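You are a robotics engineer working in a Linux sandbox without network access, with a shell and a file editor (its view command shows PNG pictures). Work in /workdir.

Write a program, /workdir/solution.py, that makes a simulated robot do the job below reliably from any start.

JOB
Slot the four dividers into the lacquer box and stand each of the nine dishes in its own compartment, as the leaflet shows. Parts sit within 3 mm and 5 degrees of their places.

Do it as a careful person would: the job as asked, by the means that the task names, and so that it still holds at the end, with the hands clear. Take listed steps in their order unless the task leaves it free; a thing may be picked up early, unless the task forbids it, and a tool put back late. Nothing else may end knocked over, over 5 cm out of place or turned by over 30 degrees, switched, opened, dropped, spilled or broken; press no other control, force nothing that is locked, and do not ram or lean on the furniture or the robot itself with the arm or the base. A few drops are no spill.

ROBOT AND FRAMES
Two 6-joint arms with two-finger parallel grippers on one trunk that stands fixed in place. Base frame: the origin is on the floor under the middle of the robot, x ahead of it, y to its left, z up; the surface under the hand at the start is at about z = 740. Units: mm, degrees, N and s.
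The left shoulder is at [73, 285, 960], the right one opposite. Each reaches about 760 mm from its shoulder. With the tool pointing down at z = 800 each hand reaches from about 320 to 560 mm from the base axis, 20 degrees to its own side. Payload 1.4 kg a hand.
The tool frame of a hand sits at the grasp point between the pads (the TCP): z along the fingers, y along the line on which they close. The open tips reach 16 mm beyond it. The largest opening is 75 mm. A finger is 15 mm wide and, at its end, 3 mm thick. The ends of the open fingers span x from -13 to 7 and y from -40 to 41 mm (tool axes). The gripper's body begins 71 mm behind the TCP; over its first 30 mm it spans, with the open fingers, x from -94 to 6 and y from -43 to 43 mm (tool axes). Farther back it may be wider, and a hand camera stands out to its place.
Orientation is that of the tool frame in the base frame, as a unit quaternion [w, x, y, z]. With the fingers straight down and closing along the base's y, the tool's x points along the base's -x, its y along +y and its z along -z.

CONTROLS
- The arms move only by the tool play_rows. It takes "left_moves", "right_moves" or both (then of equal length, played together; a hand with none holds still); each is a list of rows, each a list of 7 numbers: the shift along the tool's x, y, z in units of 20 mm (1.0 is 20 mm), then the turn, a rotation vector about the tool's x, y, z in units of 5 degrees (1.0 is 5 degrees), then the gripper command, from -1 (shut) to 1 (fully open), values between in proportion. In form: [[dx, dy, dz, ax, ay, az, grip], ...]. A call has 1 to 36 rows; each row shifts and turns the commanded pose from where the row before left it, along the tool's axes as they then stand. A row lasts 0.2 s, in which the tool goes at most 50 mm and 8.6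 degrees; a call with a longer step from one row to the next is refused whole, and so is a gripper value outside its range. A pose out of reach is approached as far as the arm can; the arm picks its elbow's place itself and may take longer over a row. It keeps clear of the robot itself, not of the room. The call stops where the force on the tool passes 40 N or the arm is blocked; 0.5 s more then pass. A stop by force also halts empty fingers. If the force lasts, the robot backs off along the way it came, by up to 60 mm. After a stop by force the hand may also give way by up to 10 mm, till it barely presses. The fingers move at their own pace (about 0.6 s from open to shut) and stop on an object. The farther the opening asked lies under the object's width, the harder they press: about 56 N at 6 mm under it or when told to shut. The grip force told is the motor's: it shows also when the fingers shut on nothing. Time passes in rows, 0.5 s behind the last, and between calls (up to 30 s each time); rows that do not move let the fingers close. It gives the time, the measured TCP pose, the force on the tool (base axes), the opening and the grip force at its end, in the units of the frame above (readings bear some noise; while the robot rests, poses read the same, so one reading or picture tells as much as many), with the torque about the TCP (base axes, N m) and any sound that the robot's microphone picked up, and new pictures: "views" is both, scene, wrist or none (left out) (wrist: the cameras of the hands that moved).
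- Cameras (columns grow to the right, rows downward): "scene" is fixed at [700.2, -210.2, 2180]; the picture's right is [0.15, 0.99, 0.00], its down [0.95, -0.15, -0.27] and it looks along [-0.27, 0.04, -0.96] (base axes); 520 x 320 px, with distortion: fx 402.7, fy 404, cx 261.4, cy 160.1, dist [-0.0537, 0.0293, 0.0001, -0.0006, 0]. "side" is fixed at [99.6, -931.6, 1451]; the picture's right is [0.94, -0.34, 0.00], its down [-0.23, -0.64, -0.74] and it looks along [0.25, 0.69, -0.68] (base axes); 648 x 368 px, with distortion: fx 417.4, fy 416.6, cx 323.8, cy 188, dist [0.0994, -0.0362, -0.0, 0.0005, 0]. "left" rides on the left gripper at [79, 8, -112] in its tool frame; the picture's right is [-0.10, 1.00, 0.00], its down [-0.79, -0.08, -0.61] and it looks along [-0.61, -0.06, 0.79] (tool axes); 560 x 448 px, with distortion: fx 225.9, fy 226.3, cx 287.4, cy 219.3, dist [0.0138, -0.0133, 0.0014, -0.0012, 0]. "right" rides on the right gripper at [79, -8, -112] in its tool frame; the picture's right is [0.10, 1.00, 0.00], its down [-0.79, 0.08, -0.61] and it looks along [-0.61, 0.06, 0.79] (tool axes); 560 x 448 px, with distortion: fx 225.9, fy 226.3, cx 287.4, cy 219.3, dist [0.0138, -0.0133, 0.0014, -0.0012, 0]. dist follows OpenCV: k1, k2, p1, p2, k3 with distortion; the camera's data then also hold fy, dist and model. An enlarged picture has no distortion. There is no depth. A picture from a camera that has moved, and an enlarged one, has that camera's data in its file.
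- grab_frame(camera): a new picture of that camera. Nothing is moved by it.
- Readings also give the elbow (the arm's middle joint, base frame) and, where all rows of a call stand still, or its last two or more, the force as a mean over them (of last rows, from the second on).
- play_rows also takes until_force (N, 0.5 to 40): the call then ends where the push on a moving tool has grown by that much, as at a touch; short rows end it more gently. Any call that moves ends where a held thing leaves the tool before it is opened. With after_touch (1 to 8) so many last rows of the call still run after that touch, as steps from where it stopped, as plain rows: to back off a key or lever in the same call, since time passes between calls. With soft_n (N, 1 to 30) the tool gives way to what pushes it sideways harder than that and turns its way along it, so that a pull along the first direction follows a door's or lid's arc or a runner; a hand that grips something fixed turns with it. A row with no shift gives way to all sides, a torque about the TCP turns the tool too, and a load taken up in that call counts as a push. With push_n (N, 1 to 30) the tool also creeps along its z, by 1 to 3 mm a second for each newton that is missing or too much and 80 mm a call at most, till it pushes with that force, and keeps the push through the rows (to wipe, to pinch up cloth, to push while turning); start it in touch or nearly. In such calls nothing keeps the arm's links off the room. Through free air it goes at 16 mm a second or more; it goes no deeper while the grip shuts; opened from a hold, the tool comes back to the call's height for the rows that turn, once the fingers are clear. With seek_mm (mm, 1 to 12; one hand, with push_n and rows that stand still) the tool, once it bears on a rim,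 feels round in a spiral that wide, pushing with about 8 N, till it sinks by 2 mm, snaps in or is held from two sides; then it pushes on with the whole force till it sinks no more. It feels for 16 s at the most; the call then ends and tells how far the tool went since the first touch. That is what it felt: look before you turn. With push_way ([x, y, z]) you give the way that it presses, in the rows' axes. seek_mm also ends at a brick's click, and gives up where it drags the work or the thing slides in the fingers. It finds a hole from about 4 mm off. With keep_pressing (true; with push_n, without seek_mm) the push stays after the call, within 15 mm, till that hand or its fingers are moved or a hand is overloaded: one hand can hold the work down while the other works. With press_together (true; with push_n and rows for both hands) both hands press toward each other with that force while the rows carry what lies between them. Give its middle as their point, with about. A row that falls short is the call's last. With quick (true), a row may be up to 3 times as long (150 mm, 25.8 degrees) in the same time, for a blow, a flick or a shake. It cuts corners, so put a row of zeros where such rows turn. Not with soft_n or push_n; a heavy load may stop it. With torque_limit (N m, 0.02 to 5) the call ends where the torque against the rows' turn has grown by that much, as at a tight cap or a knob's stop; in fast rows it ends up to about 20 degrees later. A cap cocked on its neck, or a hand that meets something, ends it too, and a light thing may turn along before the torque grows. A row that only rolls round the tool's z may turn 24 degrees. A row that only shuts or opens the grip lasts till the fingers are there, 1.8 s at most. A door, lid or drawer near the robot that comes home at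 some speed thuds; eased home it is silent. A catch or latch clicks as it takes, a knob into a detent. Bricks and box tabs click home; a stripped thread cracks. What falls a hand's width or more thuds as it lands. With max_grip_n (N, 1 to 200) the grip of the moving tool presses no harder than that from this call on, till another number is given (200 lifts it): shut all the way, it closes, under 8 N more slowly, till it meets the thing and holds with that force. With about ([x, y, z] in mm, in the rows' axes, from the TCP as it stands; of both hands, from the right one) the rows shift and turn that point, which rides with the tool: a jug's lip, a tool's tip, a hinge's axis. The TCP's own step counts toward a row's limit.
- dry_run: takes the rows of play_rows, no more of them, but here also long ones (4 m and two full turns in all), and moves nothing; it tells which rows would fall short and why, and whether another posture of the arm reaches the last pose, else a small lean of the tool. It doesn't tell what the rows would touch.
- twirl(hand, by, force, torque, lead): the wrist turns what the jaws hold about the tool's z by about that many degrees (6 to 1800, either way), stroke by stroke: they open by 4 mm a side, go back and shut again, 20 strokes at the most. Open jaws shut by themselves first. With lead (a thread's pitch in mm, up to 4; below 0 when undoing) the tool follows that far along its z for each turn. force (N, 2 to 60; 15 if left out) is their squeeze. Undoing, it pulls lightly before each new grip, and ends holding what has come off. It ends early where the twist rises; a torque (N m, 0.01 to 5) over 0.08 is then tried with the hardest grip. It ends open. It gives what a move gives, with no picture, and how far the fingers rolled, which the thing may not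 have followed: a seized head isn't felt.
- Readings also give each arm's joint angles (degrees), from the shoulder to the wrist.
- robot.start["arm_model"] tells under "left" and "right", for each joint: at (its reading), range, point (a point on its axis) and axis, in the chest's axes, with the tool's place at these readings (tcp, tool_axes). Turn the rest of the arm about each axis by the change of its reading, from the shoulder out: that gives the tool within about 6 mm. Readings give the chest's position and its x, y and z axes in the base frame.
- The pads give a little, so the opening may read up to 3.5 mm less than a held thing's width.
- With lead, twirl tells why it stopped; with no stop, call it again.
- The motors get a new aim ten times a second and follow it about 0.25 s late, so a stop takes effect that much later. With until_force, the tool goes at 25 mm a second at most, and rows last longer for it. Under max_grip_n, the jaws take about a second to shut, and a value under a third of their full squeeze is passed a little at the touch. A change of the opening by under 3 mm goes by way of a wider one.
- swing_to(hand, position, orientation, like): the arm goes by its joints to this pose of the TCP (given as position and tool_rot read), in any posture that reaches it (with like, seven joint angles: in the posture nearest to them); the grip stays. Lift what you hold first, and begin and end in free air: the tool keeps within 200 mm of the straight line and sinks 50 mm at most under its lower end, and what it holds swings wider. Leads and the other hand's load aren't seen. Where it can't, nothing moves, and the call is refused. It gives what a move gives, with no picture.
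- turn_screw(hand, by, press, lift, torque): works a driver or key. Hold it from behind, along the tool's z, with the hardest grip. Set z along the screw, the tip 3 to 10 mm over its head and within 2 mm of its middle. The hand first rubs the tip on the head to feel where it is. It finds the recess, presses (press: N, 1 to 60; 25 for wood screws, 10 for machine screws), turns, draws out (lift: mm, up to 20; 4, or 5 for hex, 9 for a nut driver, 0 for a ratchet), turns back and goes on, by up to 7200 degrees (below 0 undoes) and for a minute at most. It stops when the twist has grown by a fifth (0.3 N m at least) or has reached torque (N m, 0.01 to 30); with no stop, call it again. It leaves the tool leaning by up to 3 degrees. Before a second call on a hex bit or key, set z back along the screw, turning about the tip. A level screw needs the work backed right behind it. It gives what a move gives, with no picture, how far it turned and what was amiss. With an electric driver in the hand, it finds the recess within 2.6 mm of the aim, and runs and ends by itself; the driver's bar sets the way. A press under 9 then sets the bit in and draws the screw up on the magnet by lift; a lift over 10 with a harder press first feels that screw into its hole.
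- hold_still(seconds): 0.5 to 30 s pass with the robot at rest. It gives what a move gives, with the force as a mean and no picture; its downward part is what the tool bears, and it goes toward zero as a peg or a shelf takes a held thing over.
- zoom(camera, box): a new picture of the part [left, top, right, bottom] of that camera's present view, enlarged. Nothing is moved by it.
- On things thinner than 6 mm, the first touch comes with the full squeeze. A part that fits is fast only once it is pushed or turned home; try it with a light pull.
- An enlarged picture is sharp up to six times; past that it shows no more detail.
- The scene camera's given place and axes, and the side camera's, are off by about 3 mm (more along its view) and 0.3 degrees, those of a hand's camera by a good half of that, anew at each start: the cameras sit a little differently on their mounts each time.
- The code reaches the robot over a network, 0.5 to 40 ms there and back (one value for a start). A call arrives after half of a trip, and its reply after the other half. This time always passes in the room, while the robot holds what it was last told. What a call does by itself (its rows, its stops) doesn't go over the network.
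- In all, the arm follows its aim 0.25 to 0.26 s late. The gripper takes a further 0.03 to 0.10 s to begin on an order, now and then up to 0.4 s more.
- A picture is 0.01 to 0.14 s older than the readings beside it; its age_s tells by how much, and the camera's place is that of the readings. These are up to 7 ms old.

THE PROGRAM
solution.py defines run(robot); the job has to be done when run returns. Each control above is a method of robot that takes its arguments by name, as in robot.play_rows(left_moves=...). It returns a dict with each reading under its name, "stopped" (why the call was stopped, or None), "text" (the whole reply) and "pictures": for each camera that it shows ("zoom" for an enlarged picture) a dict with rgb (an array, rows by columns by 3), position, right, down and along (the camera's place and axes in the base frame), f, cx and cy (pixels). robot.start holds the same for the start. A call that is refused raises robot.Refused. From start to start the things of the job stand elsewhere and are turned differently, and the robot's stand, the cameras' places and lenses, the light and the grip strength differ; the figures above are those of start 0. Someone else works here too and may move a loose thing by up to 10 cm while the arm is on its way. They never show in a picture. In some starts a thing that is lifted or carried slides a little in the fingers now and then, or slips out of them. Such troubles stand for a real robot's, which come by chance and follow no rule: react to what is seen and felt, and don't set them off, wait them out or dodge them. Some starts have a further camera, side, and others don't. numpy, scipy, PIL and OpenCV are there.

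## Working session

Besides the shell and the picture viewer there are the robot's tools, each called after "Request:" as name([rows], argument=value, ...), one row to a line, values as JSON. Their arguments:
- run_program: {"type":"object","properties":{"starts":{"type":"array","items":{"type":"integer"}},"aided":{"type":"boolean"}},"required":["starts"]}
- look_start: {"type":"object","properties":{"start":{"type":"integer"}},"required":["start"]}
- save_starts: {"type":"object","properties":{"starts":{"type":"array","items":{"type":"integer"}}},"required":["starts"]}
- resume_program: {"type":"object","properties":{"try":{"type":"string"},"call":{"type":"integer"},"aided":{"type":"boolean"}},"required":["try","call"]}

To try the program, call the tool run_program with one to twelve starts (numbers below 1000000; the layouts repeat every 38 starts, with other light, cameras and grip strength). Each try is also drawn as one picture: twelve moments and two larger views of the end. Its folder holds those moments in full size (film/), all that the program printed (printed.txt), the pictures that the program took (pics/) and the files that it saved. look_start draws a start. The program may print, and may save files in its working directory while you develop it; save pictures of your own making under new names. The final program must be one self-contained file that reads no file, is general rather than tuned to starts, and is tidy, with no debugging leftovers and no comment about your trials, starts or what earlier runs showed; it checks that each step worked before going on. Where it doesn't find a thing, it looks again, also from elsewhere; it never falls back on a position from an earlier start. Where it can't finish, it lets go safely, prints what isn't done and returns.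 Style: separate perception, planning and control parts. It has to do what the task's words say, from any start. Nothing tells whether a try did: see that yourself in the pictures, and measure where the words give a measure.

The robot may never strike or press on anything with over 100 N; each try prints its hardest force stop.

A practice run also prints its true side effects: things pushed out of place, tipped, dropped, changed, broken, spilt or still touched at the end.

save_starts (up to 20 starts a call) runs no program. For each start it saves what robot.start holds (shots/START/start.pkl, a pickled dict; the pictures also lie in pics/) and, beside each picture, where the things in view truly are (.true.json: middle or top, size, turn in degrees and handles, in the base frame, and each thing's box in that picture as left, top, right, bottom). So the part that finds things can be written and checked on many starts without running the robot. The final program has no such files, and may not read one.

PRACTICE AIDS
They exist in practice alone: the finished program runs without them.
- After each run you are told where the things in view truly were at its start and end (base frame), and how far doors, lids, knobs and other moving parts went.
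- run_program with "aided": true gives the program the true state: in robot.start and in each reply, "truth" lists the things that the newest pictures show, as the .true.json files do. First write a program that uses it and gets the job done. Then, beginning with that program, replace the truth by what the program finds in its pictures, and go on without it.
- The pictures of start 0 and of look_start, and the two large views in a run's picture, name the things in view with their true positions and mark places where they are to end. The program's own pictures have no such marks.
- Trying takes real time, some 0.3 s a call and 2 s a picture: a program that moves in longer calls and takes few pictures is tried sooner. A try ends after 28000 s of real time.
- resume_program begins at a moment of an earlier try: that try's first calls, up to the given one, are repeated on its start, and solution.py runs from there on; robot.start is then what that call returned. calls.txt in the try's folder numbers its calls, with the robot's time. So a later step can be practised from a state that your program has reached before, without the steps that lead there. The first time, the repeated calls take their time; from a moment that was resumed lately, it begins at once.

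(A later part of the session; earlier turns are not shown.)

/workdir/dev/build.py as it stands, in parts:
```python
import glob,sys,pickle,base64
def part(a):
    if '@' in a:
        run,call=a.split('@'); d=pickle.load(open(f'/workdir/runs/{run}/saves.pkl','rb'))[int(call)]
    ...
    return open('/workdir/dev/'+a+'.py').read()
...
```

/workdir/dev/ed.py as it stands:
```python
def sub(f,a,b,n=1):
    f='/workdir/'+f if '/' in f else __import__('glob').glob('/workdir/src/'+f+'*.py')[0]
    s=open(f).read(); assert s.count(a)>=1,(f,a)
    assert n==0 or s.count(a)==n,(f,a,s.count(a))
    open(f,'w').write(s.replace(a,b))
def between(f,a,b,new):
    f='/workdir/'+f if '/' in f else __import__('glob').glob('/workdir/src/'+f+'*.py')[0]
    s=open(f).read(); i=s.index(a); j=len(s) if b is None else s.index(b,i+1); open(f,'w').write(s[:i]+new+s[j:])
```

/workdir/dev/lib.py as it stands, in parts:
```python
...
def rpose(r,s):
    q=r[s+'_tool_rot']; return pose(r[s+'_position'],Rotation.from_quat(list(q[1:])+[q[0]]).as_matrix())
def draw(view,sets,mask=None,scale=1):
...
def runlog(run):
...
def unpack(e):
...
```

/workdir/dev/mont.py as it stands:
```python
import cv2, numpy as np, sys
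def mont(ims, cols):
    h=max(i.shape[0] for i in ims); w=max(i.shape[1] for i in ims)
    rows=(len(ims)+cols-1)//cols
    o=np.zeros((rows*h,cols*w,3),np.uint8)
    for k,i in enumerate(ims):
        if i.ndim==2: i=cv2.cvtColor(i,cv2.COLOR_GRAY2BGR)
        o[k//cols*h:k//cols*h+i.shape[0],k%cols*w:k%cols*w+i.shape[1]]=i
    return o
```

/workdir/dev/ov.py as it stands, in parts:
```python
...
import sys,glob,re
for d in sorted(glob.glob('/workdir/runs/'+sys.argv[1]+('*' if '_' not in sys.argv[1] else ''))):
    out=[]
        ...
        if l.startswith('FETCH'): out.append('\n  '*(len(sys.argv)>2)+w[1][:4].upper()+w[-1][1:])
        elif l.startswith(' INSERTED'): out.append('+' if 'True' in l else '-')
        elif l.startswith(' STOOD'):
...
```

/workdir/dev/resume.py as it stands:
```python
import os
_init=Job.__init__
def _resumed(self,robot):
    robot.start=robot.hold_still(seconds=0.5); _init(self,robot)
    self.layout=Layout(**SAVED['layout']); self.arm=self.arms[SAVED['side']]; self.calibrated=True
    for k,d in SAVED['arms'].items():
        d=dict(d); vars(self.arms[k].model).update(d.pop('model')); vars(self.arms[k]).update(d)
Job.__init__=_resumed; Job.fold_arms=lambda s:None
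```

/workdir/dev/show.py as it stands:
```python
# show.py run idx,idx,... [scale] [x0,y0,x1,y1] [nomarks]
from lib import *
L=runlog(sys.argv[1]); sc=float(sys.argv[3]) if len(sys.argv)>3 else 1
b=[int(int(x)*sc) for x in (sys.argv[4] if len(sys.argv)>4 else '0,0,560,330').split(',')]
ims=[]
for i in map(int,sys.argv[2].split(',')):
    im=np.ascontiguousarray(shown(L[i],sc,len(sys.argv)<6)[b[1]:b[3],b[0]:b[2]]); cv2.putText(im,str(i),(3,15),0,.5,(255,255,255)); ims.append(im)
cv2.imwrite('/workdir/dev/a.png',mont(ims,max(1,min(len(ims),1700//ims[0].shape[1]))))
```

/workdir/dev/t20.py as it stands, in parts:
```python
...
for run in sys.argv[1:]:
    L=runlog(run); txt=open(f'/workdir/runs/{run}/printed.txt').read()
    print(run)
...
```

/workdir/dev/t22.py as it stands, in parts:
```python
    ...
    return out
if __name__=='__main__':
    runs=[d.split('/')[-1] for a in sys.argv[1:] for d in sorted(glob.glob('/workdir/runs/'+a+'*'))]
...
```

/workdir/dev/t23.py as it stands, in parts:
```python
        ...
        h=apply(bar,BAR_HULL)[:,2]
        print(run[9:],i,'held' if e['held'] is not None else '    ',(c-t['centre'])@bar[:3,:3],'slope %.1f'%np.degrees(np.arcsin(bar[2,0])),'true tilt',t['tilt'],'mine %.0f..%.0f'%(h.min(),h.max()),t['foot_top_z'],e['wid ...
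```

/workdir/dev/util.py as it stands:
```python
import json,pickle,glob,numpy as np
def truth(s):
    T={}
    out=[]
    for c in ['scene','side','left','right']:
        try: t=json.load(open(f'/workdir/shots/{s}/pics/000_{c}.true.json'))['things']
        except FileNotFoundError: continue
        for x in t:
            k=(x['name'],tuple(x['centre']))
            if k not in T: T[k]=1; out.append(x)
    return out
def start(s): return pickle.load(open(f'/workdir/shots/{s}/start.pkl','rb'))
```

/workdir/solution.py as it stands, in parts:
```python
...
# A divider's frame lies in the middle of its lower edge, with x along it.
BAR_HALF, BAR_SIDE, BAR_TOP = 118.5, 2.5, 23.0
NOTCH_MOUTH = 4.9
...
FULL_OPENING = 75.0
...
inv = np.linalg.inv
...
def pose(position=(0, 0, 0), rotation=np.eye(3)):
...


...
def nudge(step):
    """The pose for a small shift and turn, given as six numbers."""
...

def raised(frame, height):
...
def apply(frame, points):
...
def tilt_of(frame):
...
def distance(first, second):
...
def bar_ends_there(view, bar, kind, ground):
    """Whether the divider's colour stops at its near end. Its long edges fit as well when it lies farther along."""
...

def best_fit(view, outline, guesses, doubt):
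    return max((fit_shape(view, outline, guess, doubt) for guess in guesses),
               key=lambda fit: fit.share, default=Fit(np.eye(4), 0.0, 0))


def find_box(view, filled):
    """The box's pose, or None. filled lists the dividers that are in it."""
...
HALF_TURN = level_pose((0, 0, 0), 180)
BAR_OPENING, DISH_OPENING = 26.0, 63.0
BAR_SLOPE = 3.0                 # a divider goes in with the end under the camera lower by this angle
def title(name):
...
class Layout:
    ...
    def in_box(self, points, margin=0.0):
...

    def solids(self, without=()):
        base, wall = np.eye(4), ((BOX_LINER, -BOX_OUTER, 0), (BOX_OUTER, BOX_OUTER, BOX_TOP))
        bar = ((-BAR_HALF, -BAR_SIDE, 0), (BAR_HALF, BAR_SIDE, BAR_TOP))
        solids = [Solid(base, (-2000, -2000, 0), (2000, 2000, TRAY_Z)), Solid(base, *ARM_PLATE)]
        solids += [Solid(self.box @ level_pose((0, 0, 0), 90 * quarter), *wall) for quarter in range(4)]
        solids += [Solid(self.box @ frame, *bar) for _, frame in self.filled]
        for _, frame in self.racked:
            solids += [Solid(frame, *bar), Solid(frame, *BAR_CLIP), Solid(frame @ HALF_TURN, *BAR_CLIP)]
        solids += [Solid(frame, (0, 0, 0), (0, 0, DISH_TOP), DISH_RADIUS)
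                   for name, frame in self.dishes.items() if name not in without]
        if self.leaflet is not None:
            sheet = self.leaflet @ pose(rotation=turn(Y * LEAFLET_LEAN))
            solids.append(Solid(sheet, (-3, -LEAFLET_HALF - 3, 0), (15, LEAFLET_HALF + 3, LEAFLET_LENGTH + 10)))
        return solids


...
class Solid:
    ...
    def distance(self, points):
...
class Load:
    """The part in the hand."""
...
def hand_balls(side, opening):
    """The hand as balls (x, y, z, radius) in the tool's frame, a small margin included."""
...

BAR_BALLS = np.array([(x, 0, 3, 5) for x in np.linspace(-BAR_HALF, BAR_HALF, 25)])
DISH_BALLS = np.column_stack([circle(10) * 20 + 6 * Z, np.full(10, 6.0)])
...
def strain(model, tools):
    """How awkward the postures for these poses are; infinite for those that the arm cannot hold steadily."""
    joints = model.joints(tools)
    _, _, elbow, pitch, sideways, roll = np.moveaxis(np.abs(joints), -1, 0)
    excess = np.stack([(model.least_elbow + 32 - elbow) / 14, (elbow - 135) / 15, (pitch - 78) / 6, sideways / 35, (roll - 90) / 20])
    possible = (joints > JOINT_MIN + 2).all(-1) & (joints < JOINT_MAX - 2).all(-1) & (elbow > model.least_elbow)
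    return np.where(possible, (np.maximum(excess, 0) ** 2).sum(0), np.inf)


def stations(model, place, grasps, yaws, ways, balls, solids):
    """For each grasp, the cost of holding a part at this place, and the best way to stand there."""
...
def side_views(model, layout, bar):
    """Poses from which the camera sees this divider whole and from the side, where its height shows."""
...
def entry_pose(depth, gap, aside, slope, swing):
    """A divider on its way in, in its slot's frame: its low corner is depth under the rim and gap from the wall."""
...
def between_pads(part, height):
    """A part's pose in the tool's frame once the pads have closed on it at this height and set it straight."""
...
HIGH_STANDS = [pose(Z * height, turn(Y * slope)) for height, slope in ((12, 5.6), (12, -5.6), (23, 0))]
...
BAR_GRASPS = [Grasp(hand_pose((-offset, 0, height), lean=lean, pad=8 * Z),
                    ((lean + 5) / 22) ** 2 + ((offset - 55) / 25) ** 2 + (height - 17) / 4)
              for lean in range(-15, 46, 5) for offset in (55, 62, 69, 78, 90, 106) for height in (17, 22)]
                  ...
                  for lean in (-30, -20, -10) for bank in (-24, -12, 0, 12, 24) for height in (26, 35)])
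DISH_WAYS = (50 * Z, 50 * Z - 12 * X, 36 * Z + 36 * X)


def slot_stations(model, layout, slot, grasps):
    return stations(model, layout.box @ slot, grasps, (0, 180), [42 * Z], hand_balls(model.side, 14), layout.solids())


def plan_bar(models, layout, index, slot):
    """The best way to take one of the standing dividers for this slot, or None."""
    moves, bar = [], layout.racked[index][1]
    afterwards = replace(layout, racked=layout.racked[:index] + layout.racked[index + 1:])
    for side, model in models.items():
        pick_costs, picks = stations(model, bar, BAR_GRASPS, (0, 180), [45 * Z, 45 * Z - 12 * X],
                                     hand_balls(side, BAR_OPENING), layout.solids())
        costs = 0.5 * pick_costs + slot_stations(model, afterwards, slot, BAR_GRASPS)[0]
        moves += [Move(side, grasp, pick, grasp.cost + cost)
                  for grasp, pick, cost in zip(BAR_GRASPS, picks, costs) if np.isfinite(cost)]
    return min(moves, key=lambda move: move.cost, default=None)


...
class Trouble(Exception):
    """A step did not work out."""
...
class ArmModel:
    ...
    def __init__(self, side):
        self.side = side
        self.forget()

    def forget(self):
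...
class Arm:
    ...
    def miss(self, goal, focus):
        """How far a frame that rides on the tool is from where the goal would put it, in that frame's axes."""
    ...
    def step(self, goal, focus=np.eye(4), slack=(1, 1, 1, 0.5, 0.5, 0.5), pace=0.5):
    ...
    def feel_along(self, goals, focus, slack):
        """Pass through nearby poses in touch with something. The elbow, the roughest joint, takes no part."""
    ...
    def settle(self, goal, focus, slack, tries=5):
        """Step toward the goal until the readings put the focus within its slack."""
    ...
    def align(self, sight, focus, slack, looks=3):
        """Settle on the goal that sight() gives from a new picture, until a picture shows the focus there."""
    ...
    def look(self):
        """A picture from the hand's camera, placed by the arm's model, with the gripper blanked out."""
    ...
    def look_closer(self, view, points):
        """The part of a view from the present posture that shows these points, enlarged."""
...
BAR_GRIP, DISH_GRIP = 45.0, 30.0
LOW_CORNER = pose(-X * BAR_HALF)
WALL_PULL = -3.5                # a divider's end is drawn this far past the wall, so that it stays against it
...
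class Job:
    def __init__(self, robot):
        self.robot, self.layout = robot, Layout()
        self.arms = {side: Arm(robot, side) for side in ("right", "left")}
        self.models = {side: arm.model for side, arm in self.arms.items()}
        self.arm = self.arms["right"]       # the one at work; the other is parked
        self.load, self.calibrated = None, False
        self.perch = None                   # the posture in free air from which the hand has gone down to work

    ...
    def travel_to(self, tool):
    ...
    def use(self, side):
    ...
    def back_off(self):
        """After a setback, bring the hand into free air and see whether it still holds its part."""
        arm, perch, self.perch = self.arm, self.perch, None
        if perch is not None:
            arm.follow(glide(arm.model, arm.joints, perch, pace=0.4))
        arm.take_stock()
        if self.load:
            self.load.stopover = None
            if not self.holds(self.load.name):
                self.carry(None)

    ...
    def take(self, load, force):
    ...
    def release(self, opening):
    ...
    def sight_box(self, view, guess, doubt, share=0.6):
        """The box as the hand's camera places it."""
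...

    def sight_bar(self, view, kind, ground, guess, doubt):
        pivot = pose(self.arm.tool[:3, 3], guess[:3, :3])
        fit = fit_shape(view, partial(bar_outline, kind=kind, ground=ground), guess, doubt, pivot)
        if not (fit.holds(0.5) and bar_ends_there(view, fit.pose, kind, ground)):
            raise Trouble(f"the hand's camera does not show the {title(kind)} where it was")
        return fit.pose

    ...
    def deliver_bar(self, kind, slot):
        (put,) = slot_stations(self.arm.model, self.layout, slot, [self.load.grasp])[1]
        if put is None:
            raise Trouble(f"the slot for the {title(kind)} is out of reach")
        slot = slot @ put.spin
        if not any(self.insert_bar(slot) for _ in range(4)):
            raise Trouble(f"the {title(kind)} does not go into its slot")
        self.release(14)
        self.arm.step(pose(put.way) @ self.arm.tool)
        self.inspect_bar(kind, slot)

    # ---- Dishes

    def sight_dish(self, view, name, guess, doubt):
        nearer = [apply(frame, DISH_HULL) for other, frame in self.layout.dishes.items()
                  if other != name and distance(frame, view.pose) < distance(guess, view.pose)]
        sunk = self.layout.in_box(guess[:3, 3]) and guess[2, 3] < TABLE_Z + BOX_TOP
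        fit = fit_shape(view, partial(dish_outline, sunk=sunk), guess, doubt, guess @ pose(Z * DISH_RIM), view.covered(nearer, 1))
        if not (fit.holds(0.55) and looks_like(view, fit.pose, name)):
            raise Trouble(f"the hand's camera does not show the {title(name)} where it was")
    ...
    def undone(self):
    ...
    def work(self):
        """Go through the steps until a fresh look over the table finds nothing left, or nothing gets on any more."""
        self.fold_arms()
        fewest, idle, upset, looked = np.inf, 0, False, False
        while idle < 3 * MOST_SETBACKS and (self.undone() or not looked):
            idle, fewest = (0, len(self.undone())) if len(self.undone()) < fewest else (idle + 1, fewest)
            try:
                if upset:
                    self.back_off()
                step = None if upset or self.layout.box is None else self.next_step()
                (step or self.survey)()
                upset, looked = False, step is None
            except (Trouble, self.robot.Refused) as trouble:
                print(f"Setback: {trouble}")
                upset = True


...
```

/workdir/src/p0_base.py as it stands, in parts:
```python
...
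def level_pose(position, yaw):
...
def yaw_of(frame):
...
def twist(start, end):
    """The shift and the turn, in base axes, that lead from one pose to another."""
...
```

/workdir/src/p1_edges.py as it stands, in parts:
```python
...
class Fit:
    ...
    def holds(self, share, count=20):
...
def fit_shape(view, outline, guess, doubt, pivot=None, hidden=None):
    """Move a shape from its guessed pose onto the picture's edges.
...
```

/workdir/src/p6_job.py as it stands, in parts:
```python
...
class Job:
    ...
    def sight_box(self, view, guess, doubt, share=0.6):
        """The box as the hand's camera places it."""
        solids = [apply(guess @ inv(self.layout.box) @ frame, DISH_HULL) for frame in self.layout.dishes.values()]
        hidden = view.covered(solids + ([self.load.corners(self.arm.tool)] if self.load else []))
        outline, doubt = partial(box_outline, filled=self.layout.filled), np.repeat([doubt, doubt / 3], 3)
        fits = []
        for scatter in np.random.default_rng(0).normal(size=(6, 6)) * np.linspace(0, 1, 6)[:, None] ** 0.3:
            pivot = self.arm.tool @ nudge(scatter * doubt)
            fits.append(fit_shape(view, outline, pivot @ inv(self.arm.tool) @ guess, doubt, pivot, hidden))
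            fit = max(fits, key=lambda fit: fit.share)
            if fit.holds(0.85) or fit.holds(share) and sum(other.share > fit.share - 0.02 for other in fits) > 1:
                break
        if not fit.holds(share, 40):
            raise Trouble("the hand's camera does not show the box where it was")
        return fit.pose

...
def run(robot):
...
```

View /workdir/dev/a.png

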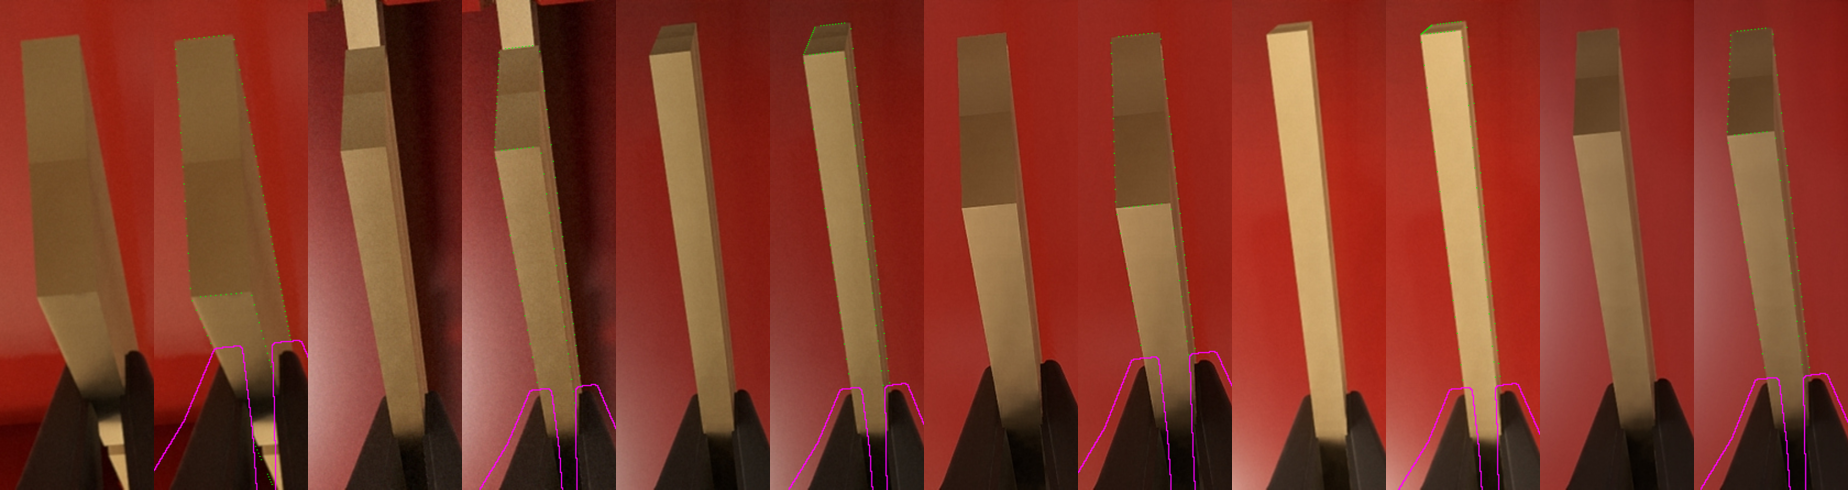

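```bash
cd /workdir/dev; cat > e2.py <<'E'
from ed import *
sub('p0','118.5, 2.5, 23.0','118.5, 2.57, 23.0')
sub('p3','''def best_fit(view, outline, guesses, doubt):
    return max((fit_shape(view, outline, guess, doubt) for guess in guesses),
               key=lambda fit: fit.share, default=Fit(np.eye(4), 0.0, 0))


''','')
open('/workdir/src/p1_edges.py','a').write('''
def best_fit(view, outline, guesses, doubt, pivot=None):
    return max((fit_shape(view, outline, guess, doubt, pivot) for guess in guesses),
               key=lambda fit: fit.share, default=Fit(np.eye(4), 0.0, 0))
''')
sub('p4','''BAR_BALLS = np.array([(x, 0, 3, 5) for x in np.linspace(-BAR_HALF, BAR_HALF, 25)])''',
'''# A divider is given room for its far end to sag on the way.
BAR_BALLS = np.array([(x, 0, min(3, -4 - x / 8), 5) for x in np.linspace(-BAR_HALF, BAR_HALF, 25)])''')
sub('p4','''(0, 180), [45 * Z, 45 * Z - 12 * X],
                                     hand_balls(side, BAR_OPENING), layout.solids())''','''(0, 180), BAR_WAYS, hand_balls(side, BAR_OPENING), layout.solids())''')
sub('p4','''(0, 180), [42 * Z], hand_balls''','''(0, 180), BAR_WAYS, hand_balls''')
sub('p4','''DISH_WAYS = ''','''BAR_WAYS = (58 * Z, 58 * Z - 12 * X)
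DISH_WAYS = ''')
sub('p4','''    return np.where(possible, (np.maximum(excess, 0) ** 2).sum(0), np.inf)''','''    unlucky = sum(4 * np.exp(-(((joints - posture) / 15) ** 2).sum(-1)) for posture in model.setbacks)
    return np.where(possible, (np.maximum(excess, 0) ** 2).sum(0) + unlucky, np.inf)''')
sub('p5','''        self.side = side
        self.forget()''','''        self.side = side
        self.setbacks = []      # postures in which the present step went wrong; the next try takes others
        self.forget()''')
between('p6','    def sight_bar','    # ---- Dishes','''    def sight_bar(self, kind, guess, doubt):
        """A standing divider as the hand's camera places it."""
        view, ground = self.arm.look(), "box" if self.layout.in_box(guess[:3, 3]) else "tray"
        pivot = pose(self.arm.tool[:3, 3], guess[:3, :3])
        fit = fit_shape(view, partial(bar_outline, kind=kind, ground=ground), guess, doubt, pivot)
        if not (fit.holds(0.5) and bar_ends_there(view, fit.pose, kind, ground)):
            raise Trouble(f"the hand's camera does not show the {title(kind)} where it was")
        return fit.pose

    def sight_held_bar(self, view, ground):
        """Note how the divider sits in the fingers, where it may have slid or sagged."""
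        arm, load = self.arm, self.load
        bar, pads = arm.tool @ between_pads(load.pose, BAR_TOP), apply(arm.tool, 10 * Z)
        close = arm.look_closer(view, [pads, *apply(bar, [(-BAR_HALF - 10, 0, height) for height in (-5, BAR_TOP)])])
        pivot = pose(pads, bar[:3, :3])
        guesses = [pivot @ nudge((0, 0, 0, 0, sag, 0)) @ inv(pivot) @ bar for sag in (0, 6, -6)]
        fit = best_fit(close, partial(bar_outline, kind=load.name, ground=ground), guesses, (2.5, 0.7, 1, 0.3, 2.5, 0.2), pivot)
        if not (fit.holds(0.6) and bar_ends_there(close, fit.pose, load.name, ground)):
            raise Trouble(f"the hand's camera does not show the {title(load.name)} in the fingers")
        load.pose = inv(arm.tool) @ fit.pose
        if tilt_of(load.grasp.tool @ load.pose) > 3:
            load.grasp = replace(load.grasp, tool=inv(load.pose))

    def fetch_bar(self, kind, slot):
        layout = self.layout
        moves = {index: plan_bar(self.models, layout, index, slot)
                 for index, (other, _) in enumerate(layout.racked) if other == kind}
        index = min(filter(moves.get, moves), key=lambda index: moves[index].cost, default=None)
        if index is None:
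            raise Trouble(f"no {title(kind)} is to be seen within reach")
        move = moves[index]
        arm, bar, hold = self.use(move.side), layout.racked[index][1] @ move.pick.spin, move.grasp.tool
        focus, slack = pose(rotation=hold[:3, :3].T), (2.5, 1.5, 2, 1, 0.7, 0.6)

        def sight(doubt=(2, 2, 0.05, 0.01, 0.01, 0.4)):
            nonlocal bar
            bar = self.sight_bar(kind, bar, doubt)
            return bar @ hold

        for tool in side_views(arm.model, layout, bar)[:1]:
            arm.opening = FULL_OPENING
            self.travel_to(tool)
            sight((7, 7, 3, 0.1, 0.3, 1))
        arm.opening = BAR_OPENING
        self.travel_to(pose(move.pick.way) @ bar @ hold)
        goal = sight((3, 3, 0.05, 0.01, 0.01, 0.6))
        arm.settle(pose(0.4 * move.pick.way) @ goal, focus, (3, 3, 3, 1, 1, 1))
        arm.settle(goal, focus, slack)
        goal = arm.align(sight, focus, slack)
        self.take(Load(kind, between_pads(inv(arm.tool) @ bar, BAR_TOP), move.grasp), BAR_GRIP)
        del layout.racked[index]
        if self.bar_rest is None or not layout.in_box(bar[:3, 3]) and distance(bar, self.bar_rest) > 15:
            self.bar_rest = layout.beside(bar)
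        arm.step(raised(arm.tool, 14), self.load.pose, (1, 1, 2, 1, 0.5, 0.5), pace=0.25)
        arm.step(pose(move.pick.way) @ goal)

    def insert_bar(self, slot, way):
        """Dip the end under the camera into its slot, draw it to the wall, then let the far end feel its way in."""
        arm, load, box = self.arm, self.load, self.layout.box

        def at(depth, gap, aside=0.0, slope=BAR_SLOPE, swing=0.0):
            return box @ slot @ entry_pose(depth, gap, aside, slope, swing) @ inv(load.pose)

        def sight(depth, gap):
            nonlocal box
            box = self.sight_box(arm.look(), box, 1.5)
            return at(depth, gap)

        self.travel_to(pose(way) @ box @ slot @ pose(12 * X) @ load.grasp.tool)
        view = arm.look()
        self.sight_held_bar(view, "box")
        box, corner = self.sight_box(view, box, 4), load.pose @ LOW_CORNER
        arm.settle(at(-7, 1.5), corner, (1.5, 1.5, 2, 0.6, 0.5, 0.5))
        arm.align(partial(sight, -4, 1.5), corner, (0.9, 0.9, 2.2, 1.3, 0.8, 0.35))
        arm.step(at(5, 1.0), corner, (0.5, 0.5, 1.5, 2, 1.2, 0.3), pace=0.15)
        slack = (0.5, 0.5, 1, 1.5, 1, 0.15)
        arm.feel_along([at(5 + 0.4 * row, max(WALL_PULL, -1.5 * row), aside)
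                        for row, aside in enumerate((0, 0, 0, 1.5, 2.5, 0, -1.5, -2.5, 0, 0))], corner, slack)
        gap, aside, high = arm.miss(sight(8, 0.5), corner)[:3]
        entered = abs(gap) < 2.5 and abs(aside) < 2 and high < 5
        print("   ENTER", gap.round(1), aside.round(1), high.round(1))
        if entered:
            arm.feel_along([at(10 + row, WALL_PULL, swing=swing)
                            for row, swing in enumerate((0, 0, 0, 0, 0, 0.4, 0.8, 0, -0.4, -0.8, 0))], corner, slack)
            arm.feel_along([at(21, -1, slope=slope) for slope in np.linspace(BAR_SLOPE, -0.3, 7)], corner, slack)
            sight(0, 0)
            ends = apply(inv(box @ slot) @ arm.tool @ load.pose, [-X * BAR_HALF, X * BAR_HALF])
            print("   ENDS", ends[:, 2].round(1))
            entered = ends[:, 2].max() < 14
        if not entered:
            arm.step(at(-8, 1.5), corner, slack, pace=0.25)
        return entered

    def inspect_bar(self, kind, slot):
        """Look from the side whether a divider has gone right down. If not, note where it stands."""
        arm, layout = self.arm, self.layout
        outline = partial(bar_outline, kind=kind, ground="box")
        arm.opening = FULL_OPENING
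        for tool in side_views(arm.model, layout, layout.box @ slot)[:3]:
            self.travel_to(tool)
            view = arm.look()
            box = self.sight_box(view, layout.box, 4)
            home = fit_shape(view, outline, box @ slot, (0.5, 0.3, 0.4, 0.5, 0.1, 0.1))
            high = best_fit(view, outline, [box @ slot @ stand for stand in HIGH_STANDS], (3, 2, 3, 2, 1.5, 1))
            if home.holds(max(0.45, high.share - 0.1)):
                layout.filled.append((kind, slot))
                return
            if high.holds(0.55):
                layout.racked.append((kind, layout.box @ inv(box) @ high.pose))
                return
        raise Trouble(f"the {title(kind)} is not to be seen in its slot")

    def deliver_bar(self, kind, slot):
        for _ in range(3):
            (put,) = slot_stations(self.arm.model, self.layout, slot, [self.load.grasp])[1]
            if put and self.insert_bar(slot @ put.spin, put.way):
                break
        else:
            self.return_bar()
            raise Trouble(f"the {title(kind)} does not go into its slot")
        self.release(14)
        self.arm.step(pose(put.way) @ self.arm.tool)
        self.inspect_bar(kind, slot @ put.spin)

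    def return_bar(self):
        """Stand the divider on the tray again. Its foot is pressed down a little, which sets it level in the fingers."""
        arm, load = self.arm, self.load
        (put,) = bar_stations(arm.model, self.layout, self.bar_rest, [load.grasp], 14)[1]
        if put is None:
            raise Trouble(f"there is no place within reach for the {title(load.name)}")
        goal = self.bar_rest @ put.spin @ inv(load.pose)
        self.travel_to(pose(put.way) @ goal)
        arm.settle(raised(goal, 6), load.pose, (3, 1.5, 3, 1, 1, 1))
        arm.step(raised(goal, -4), load.pose, pace=0.25)
        self.release(14)
        arm.step(pose(put.way) @ goal)

''')
between('p4','def slot_stations','def plan_bar','''def bar_stations(model, layout, place, grasps, opening):
    return stations(model, place, grasps, (0, 180), BAR_WAYS, hand_balls(model.side, opening), layout.solids())


''')
sub('p4','stations(model, bar, BAR_GRASPS, (0, 180), BAR_WAYS, hand_balls(side, BAR_OPENING), layout.solids())','bar_stations(model, layout, bar, BAR_GRASPS, BAR_OPENING)')
sub('p4','slot_stations(model, afterwards, slot, BAR_GRASPS)','bar_stations(model, afterwards, layout.box @ slot, BAR_GRASPS, BAR_RELEASE)')
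sub('p4','BAR_OPENING, DISH_OPENING = 26.0, 63.0','BAR_OPENING, BAR_RELEASE, DISH_OPENING = 26.0, 14.0, 63.0')
sub('p6','slot_stations(self.arm.model, self.layout, slot, [self.load.grasp])','bar_stations(self.arm.model, self.layout, self.layout.box @ slot, [self.load.grasp], BAR_RELEASE)')
sub('p6','[load.grasp], 14)','[load.grasp], BAR_RELEASE)'); sub('p6','self.release(14)','self.release(BAR_RELEASE)',2)
sub('p4','''    def solids(self, without=()):''','''    def beside(self, bar):
        """A place on the tray between the clips of this divider and the next ones, on the side with more room."""
        return max((bar @ pose(side * 25 * Y) for side in (-1, 1)),
                   key=lambda place: min((distance(place, other) for _, other in self.racked), default=0))

    def solids(self, without=()):''')
sub('p6','''        self.perch = None                   # the posture''','''        self.bar_rest = None                # where a divider can be stood on the tray again
        self.perch = None                   # the posture''')
sub('p6','''        arm, perch, self.perch = self.arm, self.perch, None
''','''        arm, perch, self.perch = self.arm, self.perch, None
        arm.model.setbacks.append(arm.joints)
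''')
sub('p6','''            idle, fewest = (0, len(self.undone())) if len(self.undone()) < fewest else (idle + 1, fewest)
''','''            idle += 1
            if len(self.undone()) < fewest:
                idle, fewest = 0, len(self.undone())
                for model in self.models.values():
                    model.setbacks.clear()
''')
E
python3 e2.py; python3 build.py trace bars; python3 -m pyflakes ../solution.py 2>/dev/null | head
```

```text
(no output)
```

Request:
run_program(starts=[44,60,73], aided=true)

```text
start 44: the program ran to its end; ended at 602 s after 339 calls; force stops 0; side effects: none; picture: runs/022_start44/film.png
truly, at the start (base frame, mm): lacquer box middle [415.0, -40.0, 755.0], turned -94.0 degrees; plain divider middle [465.0, 268.0, 755.0], turned 2.0 degrees; black divider middle [463.0, 318.0, 755.0], turned 2.0 degrees; plain divider middle [469.0, 168.0, 755.0], turned 2.0 degrees; black divider middle [467.0, 218.0, 755.0], turned 2.0 degrees; black bean dish middle [370.0, -228.0, 764.0], turned -57.0 degrees; egg roll dish middle [522.0, -230.0, 764.0], turned 175.0 degrees; kelp roll dish middle [466.0, -554.0, 760.0], turned -168.0 degrees; fish cake dish middle [390.0, -520.0, 760.0], turned -80.0 degrees; prawn dish middle [562.0, -348.0, 764.0], turned 174.0 degrees; chestnut dish middle [448.0, -333.0, 764.0], turned -20.0 degrees; lotus root dish middle [661.0, -533.0, 760.0], turned 26.0 degrees; salmon roe dish middle [366.0, -332.0, 764.0], turned 49.0 degrees; carrot dish middle [779.0, -320.0, 760.0], turned -56.0 degrees; serving tray middle [465.0, -325.0, 746.0], turned -90.0 degrees; divider tray middle [466.0, 243.0, 746.0], turned -88.0 degrees
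truly, at the end (base frame, mm): lacquer box middle [415.0, -40.0, 755.0], turned -94.0 degrees; plain divider middle [454.0, -43.0, 758.0], turned -94.0 degrees; black divider middle [412.0, -79.0, 758.0], turned -4.0 degrees; plain divider middle [376.0, -37.0, 758.0], turned -94.0 degrees; black divider middle [418.0, -1.0, 758.0], turned -4.0 degrees; black bean dish middle [370.0, -228.0, 764.0], turned -57.0 degrees; egg roll dish middle [522.0, -230.0, 764.0], turned 175.0 degrees; kelp roll dish middle [466.0, -554.0, 760.0], turned -168.0 degrees; fish cake dish middle [390.0, -520.0, 760.0], turned -80.0 degrees; prawn dish middle [562.0, -348.0, 764.0], turned 174.0 degrees; chestnut dish middle [448.0, -333.0, 764.0], turned -20.0 degrees; lotus root dish middle [661.0, -533.0, 760.0], turned 26.0 degrees; salmon roe dish middle [366.0, -332.0, 764.0], turned 49.0 degrees; carrot dish middle [779.0, -320.0, 760.0], turned -56.0 degrees; divider tray middle [466.0, 243.0, 746.0], turned -88.0 degrees

start 60: the program ran to its end; ended at 818 s after 479 calls; force stops 0; side effects: osechi black2 is still touched; picture: runs/022_start60/film.png
truly, at the start (base frame, mm): lacquer box middle [532.0, 0.0, 755.0], turned -90.0 degrees; plain divider middle [565.0, 310.0, 755.0], turned 0.0 degrees; black divider middle [565.0, 360.0, 755.0], turned 0.0 degrees; plain divider middle [565.0, 210.0, 755.0], turned 0.0 degrees; black divider middle [565.0, 260.0, 755.0], turned 0.0 degrees; black bean dish middle [604.0, -471.0, 760.0], turned 4.0 degrees; egg roll dish middle [665.0, -193.0, 764.0], turned -53.0 degrees; kelp roll dish middle [465.0, -275.0, 764.0], turned -16.0 degrees; fish cake dish middle [692.0, -477.0, 760.0],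 turned 93.0 degrees; prawn dish middle [456.0, -178.0, 764.0], turned -156.0 degrees; chestnut dish middle [483.0, -351.0, 764.0], turned 87.0 degrees; lotus root dish middle [380.0, -297.0, 762.0], turned 175.0 degrees; salmon roe dish middle [477.0, -444.0, 760.0], turned -12.0 degrees; carrot dish middle [579.0, -284.0, 764.0], turned -100.0 degrees; divider tray middle [565.0, 285.0, 746.0], turned -90.0 degrees
truly, at the end (base frame, mm): lacquer box middle [532.0, 0.0, 755.0], turned -90.0 degrees; plain divider middle [571.0, 1.0, 758.0], turned -90.0 degrees; black divider middle [564.0, 387.0, 755.0], turned 0.0 degrees; plain divider middle [493.0, 0.0, 758.0], turned -90.0 degrees; black divider middle [240.0, 563.0, 960.0], turned 56.0 degrees; black bean dish middle [604.0, -471.0, 760.0], turned 4.0 degrees; egg roll dish middle [665.0, -193.0, 764.0], turned -53.0 degrees; kelp roll dish middle [465.0, -275.0, 764.0], turned -16.0 degrees; fish cake dish middle [692.0, -477.0, 760.0], turned 93.0 degrees; prawn dish middle [456.0, -178.0, 764.0], turned -156.0 degrees; chestnut dish middle [483.0, -351.0, 764.0], turned 87.0 degrees; lotus root dish middle [380.0, -297.0, 762.0], turned 175.0 degrees; salmon roe dish middle [477.0, -444.0, 760.0], turned -12.0 degrees; carrot dish middle [579.0, -284.0, 764.0], turned -100.0 degrees

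start 73: the program ran to its end; ended at 364 s after 207 calls; force stops 0; side effects: none; picture: runs/022_start73/film.png
truly, at the start (base frame, mm): lacquer box middle [300.0, 1.0, 755.0], turned -92.0 degrees; plain divider middle [360.0, 310.0, 755.0], turned -1.0 degrees; black divider middle [361.0, 360.0, 755.0], turned -1.0 degrees; plain divider middle [359.0, 210.0, 755.0], turned -1.0 degrees; black divider middle [359.0, 260.0, 755.0], turned -1.0 degrees; black bean dish middle [456.0, -367.0, 764.0], turned -27.0 degrees; egg roll dish middle [491.0, 104.0, 760.0], turned 135.0 degrees; kelp roll dish middle [674.0, -316.0, 760.0], turned 162.0 degrees; fish cake dish middle [456.0, -456.0, 760.0], turned 175.0 degrees; prawn dish middle [265.0, -193.0, 764.0], turned 58.0 degrees; chestnut dish middle [451.0, -196.0, 764.0], turned -36.0 degrees; lotus root dish middle [367.0, -463.0, 760.0], turned 149.0 degrees; salmon roe dish middle [368.0, -344.0, 764.0], turned -124.0 degrees; carrot dish middle [245.0, -309.0, 764.0], turned -66.0 degrees; serving tray middle [365.0, -275.0, 746.0], turned -90.0 degrees; divider tray middle [360.0, 285.0, 746.0], turned -91.0 degrees
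truly, at the end (base frame, mm): lacquer box middle [300.0, 1.0, 755.0], turned -92.0 degrees; plain divider middle [339.0, -1.0, 758.0], turned -92.0 degrees; black divider middle [298.0, -38.0, 758.0], turned -2.0 degrees; plain divider middle [260.0, 3.0, 758.0], turned -92.0 degrees; black divider middle [301.0, 40.0, 758.0], turned -2.0 degrees; black bean dish middle [456.0, -367.0, 764.0], turned -27.0 degrees; egg roll dish middle [491.0, 104.0, 760.0], turned 135.0 degrees; kelp roll dish middle [674.0, -316.0, 760.0], turned 162.0 degrees; fish cake dish middle [456.0, -456.0, 760.0], turned 175.0 degrees; prawn dish middle [265.0, -193.0, 764.0], turned 58.0 degrees; chestnut dish middle [451.0, -196.0, 764.0], turned -36.0 degrees; lotus root dish middle [367.0, -463.0, 760.0], turned 149.0 degrees; salmon roe dish middle [368.0, -344.0, 764.0], turned -124.0 degrees; carrot dish middle [245.0, -309.0, 764.0], turned -66.0 degrees; divider tray middle [360.0, 285.0, 746.0], turned -91.0 degrees; serving tray middle [365.0, -275.0, 746.0], turned -90.0 degrees
```

```bash
cd /workdir/dev; python3 ov.py 022; cat > t24.py <<'E'
# held bar: zoom fit vs truth, with the outcome of the insertion.  t24 RUNS
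from lib import *
import re
from multiprocessing import Pool
def one(run):
    L=runlog(run); out=[]; txt=open(f'/workdir/runs/{run}/printed.txt').read()
    for i,e in enumerate(L):
        if not(e['wrist'] and e['view']['f']>300 and e['held'] is not None and e['fits'] and e['fits'][0]['name']=='bar_outline'): continue
        p=L[i-1]; bs=[f for f in p['fits'] if f['name']=='box_outline']
        f=max(e['fits'],key=lambda f:f['share'])
        bx=max(bs,key=lambda f:f['share'])['pose'] if bs else p['box']
        T=p['truth']; b=[t for t in T if t['name']=='lacquer box'][0]; B=level_pose(b['centre'][:2]+[740],yaw_of(p['box']))
        bar=B@inv(bx)@f['pose']; c=apply(bar,11.5*Z); t=min((t for t in T if t['name'].endswith('divider')),key=lambda t:np.linalg.norm(t['centre']-c))
        row=[*((c-t['centre'])@bar[:3,:3]),np.degrees(np.arcsin(bar[2,0]))]
        seg=txt[txt.index('#%d c'%i):]; seg=seg[:re.search('INSERTED|TROUBLE',seg).end()+6]
        res=' '.join(l.strip() for l in seg.split('\n') if re.match(' *(ENTER|ENDS|INSERTED|TROUBLE)',l)).replace('INSERTED','').replace('ENTER','|')
        g=e['fits'][0]
        out.append((f['kw']['kind'],np.array(row),'true %.1f'%np.degrees((np.ptp(t['foot_top_z'])-23)/237),'%s#%d'%(run[9:],i),'%.2f'%f['share'],'eye %d'%(apply(inv(f['pose']),e['view']['position'])[0]+BAR_HALF),twist(np.eye(4),inv(g['pivot'])@f['pose']@inv(g['guess'])@g['pivot']),res))
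    return out
if __name__=='__main__':
    np.set_printoptions(precision=1)
    runs=[d.split('/')[-1] for a in sys.argv[1:] for d in sorted(glob.glob('/workdir/runs/'+a+'*'))]
    R=sum(Pool(2).map(one,runs),[])
    for r in R: print(*r)
    for k in ('plain','black'):
        E=np.array([r[1] for r in R if r[0]==k])
        if len(E): print(k,np.median(E,0),E.std(0))
E
python3 t24.py 022; grep -h PLAN ../runs/022_start60/printed.txt | uniq
```

```text
022_start44 PLAI64 + PLAI93 + BLAC123 - - - <c182 black divider does not go into its slot> BLAC195 - - - <c258 black divider does not go into its slot> BLAC271 + BLAC299 + All dividers and dishes are in their places.
022_start60 PLAI63 - + PLAI106 + BLAC140 - - - <c198 black divider does not go into its slot> BLAC211 - - - <c277 black divider does not go into its slot> BLAC290 - - - <c364 black divider does not go into its slot> BLAC377 - - - <c442 black divider does not go into its slot> BLAC455 <c466 left arm has no clear way> <c479 left arm has no clear way> Not in place: black divider, black divider
022_start73 PLAI60 + PLAI87 + BLAC116 + BLAC149 <c162 nosee black divider in fingers> + All dividers and dishes are in their places.
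plain [ 0.5 -0.2  0.2 -0.2] true 0.0 44#23 1.00 eye -42 [-0.   0.2 -0.2  0.1  0.6  0.2] | 0.2 -0.0 -0.4 ENDS [0.2 1.2]  True
plain [ 0.9 -0.3 -0.6 -0.6] true 0.5 44#34 1.00 eye -6 [-0.1  0.2 -0.6  0.4  0.7  0.1] | 0.1 0.4 -1.0 ENDS [1.5 3.9]  True
black [ 1.7 -0.6 -3.4 -0.8] true 0.7 44#44 1.00 eye -52 [ 0.8 -0.  -1.6  0.2  1.2  0.1] | 1.2 -1.1 4.9 ENDS [19.7 20.5]  False
black [ 1.2 -0.3 -4.  -1.6] true 1.0 44#50 1.00 eye -53 [ 0.  -0.1 -0.6  0.2  0.5  0.1] | 0.1 0.2 4.7 ENDS [19.5 18.2]  False
black [ 1.5 -0.7 -4.7 -2. ] true 1.2 44#56 1.00 eye -54 [ 0.3 -0.  -0.3  0.2  0.5  0.1] | 0.8 -0.1 4.7 ENDS [19.3 18.5]  False
black [ 1.5  0.2 -2.2 -0.4] true 0.7 44#66 1.00 eye -40 [ 0.8  0.1 -2.2  0.3  0.4  0.1] | -0.1 0.0 5.1  False
black [ 1.3 -0.5 -3.9 -4. ] true 3.9 44#71 1.00 eye -47 [ 0.1 -0.1 -1.3  0.2  3.6  0.1] | 1.2 -0.7 4.4 ENDS [19.3 19.3]  False
black [ 1.8 -0.4 -4.2 -0.3] true 0.2 44#77 1.00 eye -48 [ 0.2 -0.1 -0.3  0.2  0.2  0.1] | -1.4 -0.6 4.4 ENDS [18.9 18.7]  False
black [ 0.6  0.2 -3.9 -0.7] true 0.5 44#87 1.00 eye -41 [-0.2 -0.  -1.6  0.3  1.5  0. ] | 1.0 0.1 -2.9 ENDS [1.1 4.4]  True
black [ 1.1 -0.3 -3.  -0.9] true 0.7 44#97 1.00 eye -40 [ 0.7 -0.  -2.2  0.2  0.9  0.1] | 1.0 0.4 -2.0 ENDS [1.5 4.6]  True
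plain [-0.   1.4  2.1  2. ] true 0.7 60#22 0.88 eye -87 [ 2.7  0.4 -1.3 -0.1 -0.4  0.2] | 0.1 1.3 7.4  False
plain [0.5 1.4 0.7 0.9] true 0.2 60#27 0.89 eye -88 [ 0.7  0.2 -0.8  0.1  0.8  0.1] | 1.4 1.4 1.5 ENDS [3.1 3.9]  True
plain [-0.4 -0.1  0.4  0.3] true 0.2 60#38 0.96 eye -33 [-0.4  0.2 -2.3  0.2  0.1  0.2] | 0.0 0.5 -1.8 ENDS [1.1 1.1]  True
black [ 2.7 -0.2 -3.7  0.1] true 0.2 60#48 1.00 eye -64 [ 1.2 -0.1 -1.   0.1  0.3  0. ] | 2.5 -1.9 4.3 ENDS [19.5 24.7]  False
black [ 3.2  0.  -5.  -1. ] true 0.0 60#53 1.00 eye -66 [ 0.1 -0.2 -0.8  0.1  1.  -0. ] | 1.0 -0.6 4.4 ENDS [19.4 22.2]  False
black [ 2.8 -1.3 -5.7 -1.3] true 0.2 60#58 1.00 eye -66 [ 0.2 -0.3 -0.2  0.1  0.3 -0. ] | 1.3 -0.3 4.3 ENDS [19.2 24.6]  False
black [ 2.8 -1.  -2.8 -0.4] true 0.7 60#68 1.00 eye -67 [ 0.5 -0.1 -2.5  0.   0.6  0. ] | -0.0 1.1 4.7 ENDS [19.8 23.4]  False
black [ 2.5 -0.7 -4.1 -1. ] true 0.7 60#74 1.00 eye -68 [ 0.5 -0.  -0.9  0.1  0.7  0. ] | -0.2 1.1 4.4 ENDS [19.4 22.7]  False
black [ 3.1 -1.5 -4.9 -1.6] true 1.0 60#81 1.00 eye -69 [ 0.1 -0.3 -0.6  0.2  0.6 -0. ] | 0.6 1.0 4.2 ENDS [18.9 23.6]  False
black [ 2.9 -1.3 -2.8 -0.8] true 0.7 60#91 1.00 eye -74 [ 1.8 -0.1 -2.   0.1  0.7 -0.1] | 1.5 -0.7 4.3 ENDS [19.9 24.5]  False
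black [ 2.9 -1.1 -4.9 -2. ] true 0.7 60#97 1.00 eye -75 [ 0.3 -0.2 -0.9  0.2  1.1 -0.1] | 2.1 -1.6 4.2 ENDS [18.5 25.1]  False
black [ 3.3 -1.5 -6.4 -2.5] true 1.0 60#103 1.00 eye -76 [ 0.1 -0.2 -0.4  0.2  0.5 -0.1] | 0.5 -0.1 4.1 ENDS [18.1 25.6]  False
black [ 3.  -0.9 -3.9 -0.4] true 0.0 60#114 1.00 eye -73 [ 2.4 -0.2 -1.8 -0.   0.3 -0. ] | 1.5 -1.0 4.9 ENDS [20.  22.4]  False
black [ 2.8 -0.9 -6.7 -2.2] true 0.2 60#119 1.00 eye -76 [ 0.3 -0.3 -1.3  0.2  1.8 -0.1] | 0.7 -1.6 2.3 ENDS [16.3 21.9]  False
black [ 2.9 -1.5 -7.4 -5.6] true 3.4 60#126 1.00 eye -80 [ 0.1 -0.3 -0.3  0.3  3.3 -0.1] | -1.6 1.7 4.5 ENDS [18.6 19.2]  False
plain [ 0.3  0.4 -0.  -0.5] true 0.2 73#20 1.00 eye -6 [-0.1  0.3  1.   0.3  0.9  0. ] | 0.3 0.4 -2.4 ENDS [1.2 4.5]  True
plain [ 0.6 -0.4 -0.7 -0.6] true 0.2 73#31 1.00 eye -6 [0.1 0.3 0.2 0.4 0.8 0. ] | 0.2 -0.1 -0.9 ENDS [1.  2.9]  True
black [-0.   0.1 -2.6 -0.1] true 0.5 73#41 1.00 eye 3 [-0.1  0.   0.  -0.   0.7 -0. ] | 0.3 -0.1 -2.2 ENDS [1.9 3.6]  True
black [-4.9  0.7 -2.4 -0.1] true 0.0 73#52 0.95 eye 10 [-3.2  0.1 -0.2 -0.   0.5 -0. ] TROUBLE c162
black [-0.1  0.5 -2.1  0.5] true 0.0 73#55 1.00 eye 7 [-0.   0.1 -0.3 -0.   0.3 -0. ] | 0.2 0.5 -1.5 ENDS [0.9 2. ]  True
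plain [ 0.5 -0.1  0.2 -0.2] [0.4 0.7 0.9 0.9]
black [ 2.5 -0.6 -3.9 -0.9] [1.7 0.6 1.4 1.3]
 PLAN left lean 40 cost 8.7 firm 1 yaw 0 at [-69.   0.  17.] via None
 PLAN left lean 40 cost 8.6 firm 1 yaw 0 at [-69.   0.  17.] via None
 PLAN left lean 10 cost 1.0 firm 1 yaw 0 at [-55.   0.  17.] via None
 PLAN left lean 20 cost 2.2 firm 1 yaw 0 at [-69.   0.  17.] via None
 PLAN left lean 25 cost 3.7 firm 1 yaw 0 at [-69.   0.  17.] via None
 PLAN left lean 20 cost 2.4 firm 1 yaw 0 at [-69.   0.  17.] via None
 PLAN left lean 25 cost 3.7 firm 1 yaw 0 at [-69.   0.  17.] via None
 PLAN left lean 15 cost 4.1 firm 1 yaw 0 at [-69.   0.  17.] via None
 PLAN left lean 25 cost 3.8 firm 1 yaw 0 at [-69.   0.  17.] via None
 PLAN left lean 15 cost 4.2 firm 1 yaw 0 at [-69.   0.  17.] via None
 PLAN left lean 15 cost 3.8 firm 1 yaw 0 at [-69.   0.  17.] via None
```

```bash
cd /workdir/dev; cat > t26.py <<'E'
# depth bias of bar fits (side view and zoom) for variants of edge localisation
from lib import *
import lib
data=[]
for run in ('022_start44','022_start60','022_start73'):
    L=runlog(run)
    for i,e in enumerate(L):
        fs=[f for f in e['fits'] if f['name']=='bar_outline']
        if not e['wrist'] or not fs: continue
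        if e['held'] is None and len(fs)==1 and fs[0]['doubt'][0]==7: side=e; fresh=True
        if e['held'] is not None and e['view']['f']>300 and fresh:
            fresh=False; p=L[i-1]; bs=[f for f in p['fits'] if f['name']=='box_outline']
            if not bs: continue
            bx=max(bs,key=lambda f:f['share'])['pose']; T=p['truth']; b=[t for t in T if t['name']=='lacquer box'][0]; B=level_pose(b['centre'][:2]+[740],yaw_of(p['box']))
            def err(P):
                bar=B@inv(bx)@P; c=apply(bar,11.5*Z); t=min((t for t in T if t['name'].endswith('divider')),key=lambda t:np.linalg.norm(t['centre']-c)); return c[2]-t['centre'][2]
            data.append((side,e,err(fs[0]['guess'])))
def lin(v,g):
    if g!=1:
        r=(v.rgb/255)**g; v.smooth=cv2.GaussianBlur(r/r.mean()*v.rgb.mean()/g*1.5,(0,0),0.7).astype(np.float32)
    return v
for g,w in ((1,2.57),(1,2.5),(1,2.44),(2.2,2.5)):
    lib.BAR_SIDE=w; R={'plain':[],'black':[]}
    for s,e,e0 in data:
        f=s['fits'][0]; a=fit_shape(lin(unpack(s),g),partial(bar_outline,**f['kw']),f['guess'],f['doubt'],f['pivot'])
        es=e0+a.pose[2,3]-f['pose'][2,3]
        f=e['fits'][0]; a=fit_shape(lin(unpack(e),g),partial(bar_outline,**f['kw']),f['guess'],(4,.7,6,.3,.01,.2),f['pivot'])
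        R[f['kw']['kind']].append((es,e0+(a.pose-f['guess'])[2,3]))
    for k in R: print(g,w,k,'side',np.array(R[k])[:,0].round(1),'zoom',np.array(R[k])[:,1].round(1))
E
python3 t26.py
```

```text
1 2.57 plain side [ 1.   0.8  2.8  2.8 -0.1  0. ] zoom [3.1 1.  1.  0.1 3.1 1.8]
1 2.57 black side [-0.2  0.5 -0.3  0.2 -2.   0.4  0.1 -1.7 -1.9] zoom [-1.8  1.6 -2.3  1.3 -3.3 -2.4 -1.9 -3.7 -1.2]
1 2.5 plain side [1.1 0.9 3.  3.4 0.1 0.3] zoom [4.2 3.9 1.1 1.5 6.1 4.9]
1 2.5 black side [-0.   0.7 -0.2  0.3 -1.1  0.6  0.3 -0.9 -1.5] zoom [ 0.6  2.5  6.3  2.2 -1.4 -0.3 -0.1 -1.9  2.1]
1 2.44 plain side [1.2 1.  3.1 3.8 0.4 0.6] zoom [5.3 6.6 1.1 2.8 9.1 7.6]
1 2.44 black side [ 0.1  0.9  0.   0.5 -0.4  0.8  0.5 -0.1 -1.2] zoom [ 3.2  3.6  7.   3.4  0.5  1.5  1.5 -0.4  5.2]
2.2 2.5 plain side [ 0.7 -0.   2.1 -0.3 -0.7 -0.9] zoom [3.8 3.1 1.1 0.6 5.  3.5]
2.2 2.5 black side [1.  2.3 0.8 1.6 3.9 2.4 1.7 3.9 0.5] zoom [ 2.8  3.7  6.9  3.6  0.8  1.8  1.6 -0.1  3.7]
```

```bash
cd /workdir/dev; sed -n '/FETCH_BAR black c149/,$p' ../runs/022_start73/printed.txt | grep '#' | head -12; python3 show.py 022_start73 49,50,52,55 1.5 200,0,400,448
```

```text
   #48 c151 bar 0.94/181 [-2.44  1.76 -3.34  0.02 -0.   -0.31]
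   #49 c153 bar 0.97/118 [-1.92 -1.75 -0.   -0.    0.    0.07]
   #50 c156 bar 0.99/89 [ 0.08 -0.99 -0.    0.   -0.    0.06]
   #52 c162 bar 0.95/44 [-3.23  0.14 -0.2  -0.01  0.48 -0.04]
   #52 c162 bar 0.95/44 [-3.44  0.11 -0.84 -0.02 -3.54 -0.14]
   #52 c162 bar 0.95/44 [-3.06  0.15  0.43 -0.02  4.05  0.05]
SURVEY #53 c175 box [296.98   1.03] -2.3 bars 0 + 3 dishes 9 placed 0 leaflet True
   #55 c178 bar 1.00/42 [-0.02  0.11 -0.26 -0.    0.25 -0.03]
   #55 c178 bar 0.91/44 [-3.97  0.11 -0.75 -0.02 -3.34 -0.12]
   #55 c178 bar 1.00/42 [ 0.16  0.15  0.41 -0.02  4.05  0.08]
   #54 c177 box 0.82/421 [ 1.94  0.53 -0.13 -0.61  0.44  0.15]
   #54 c177 box 0.82/421 [-1.23 -1.87  1.56  0.42  0.93  0.12]
```

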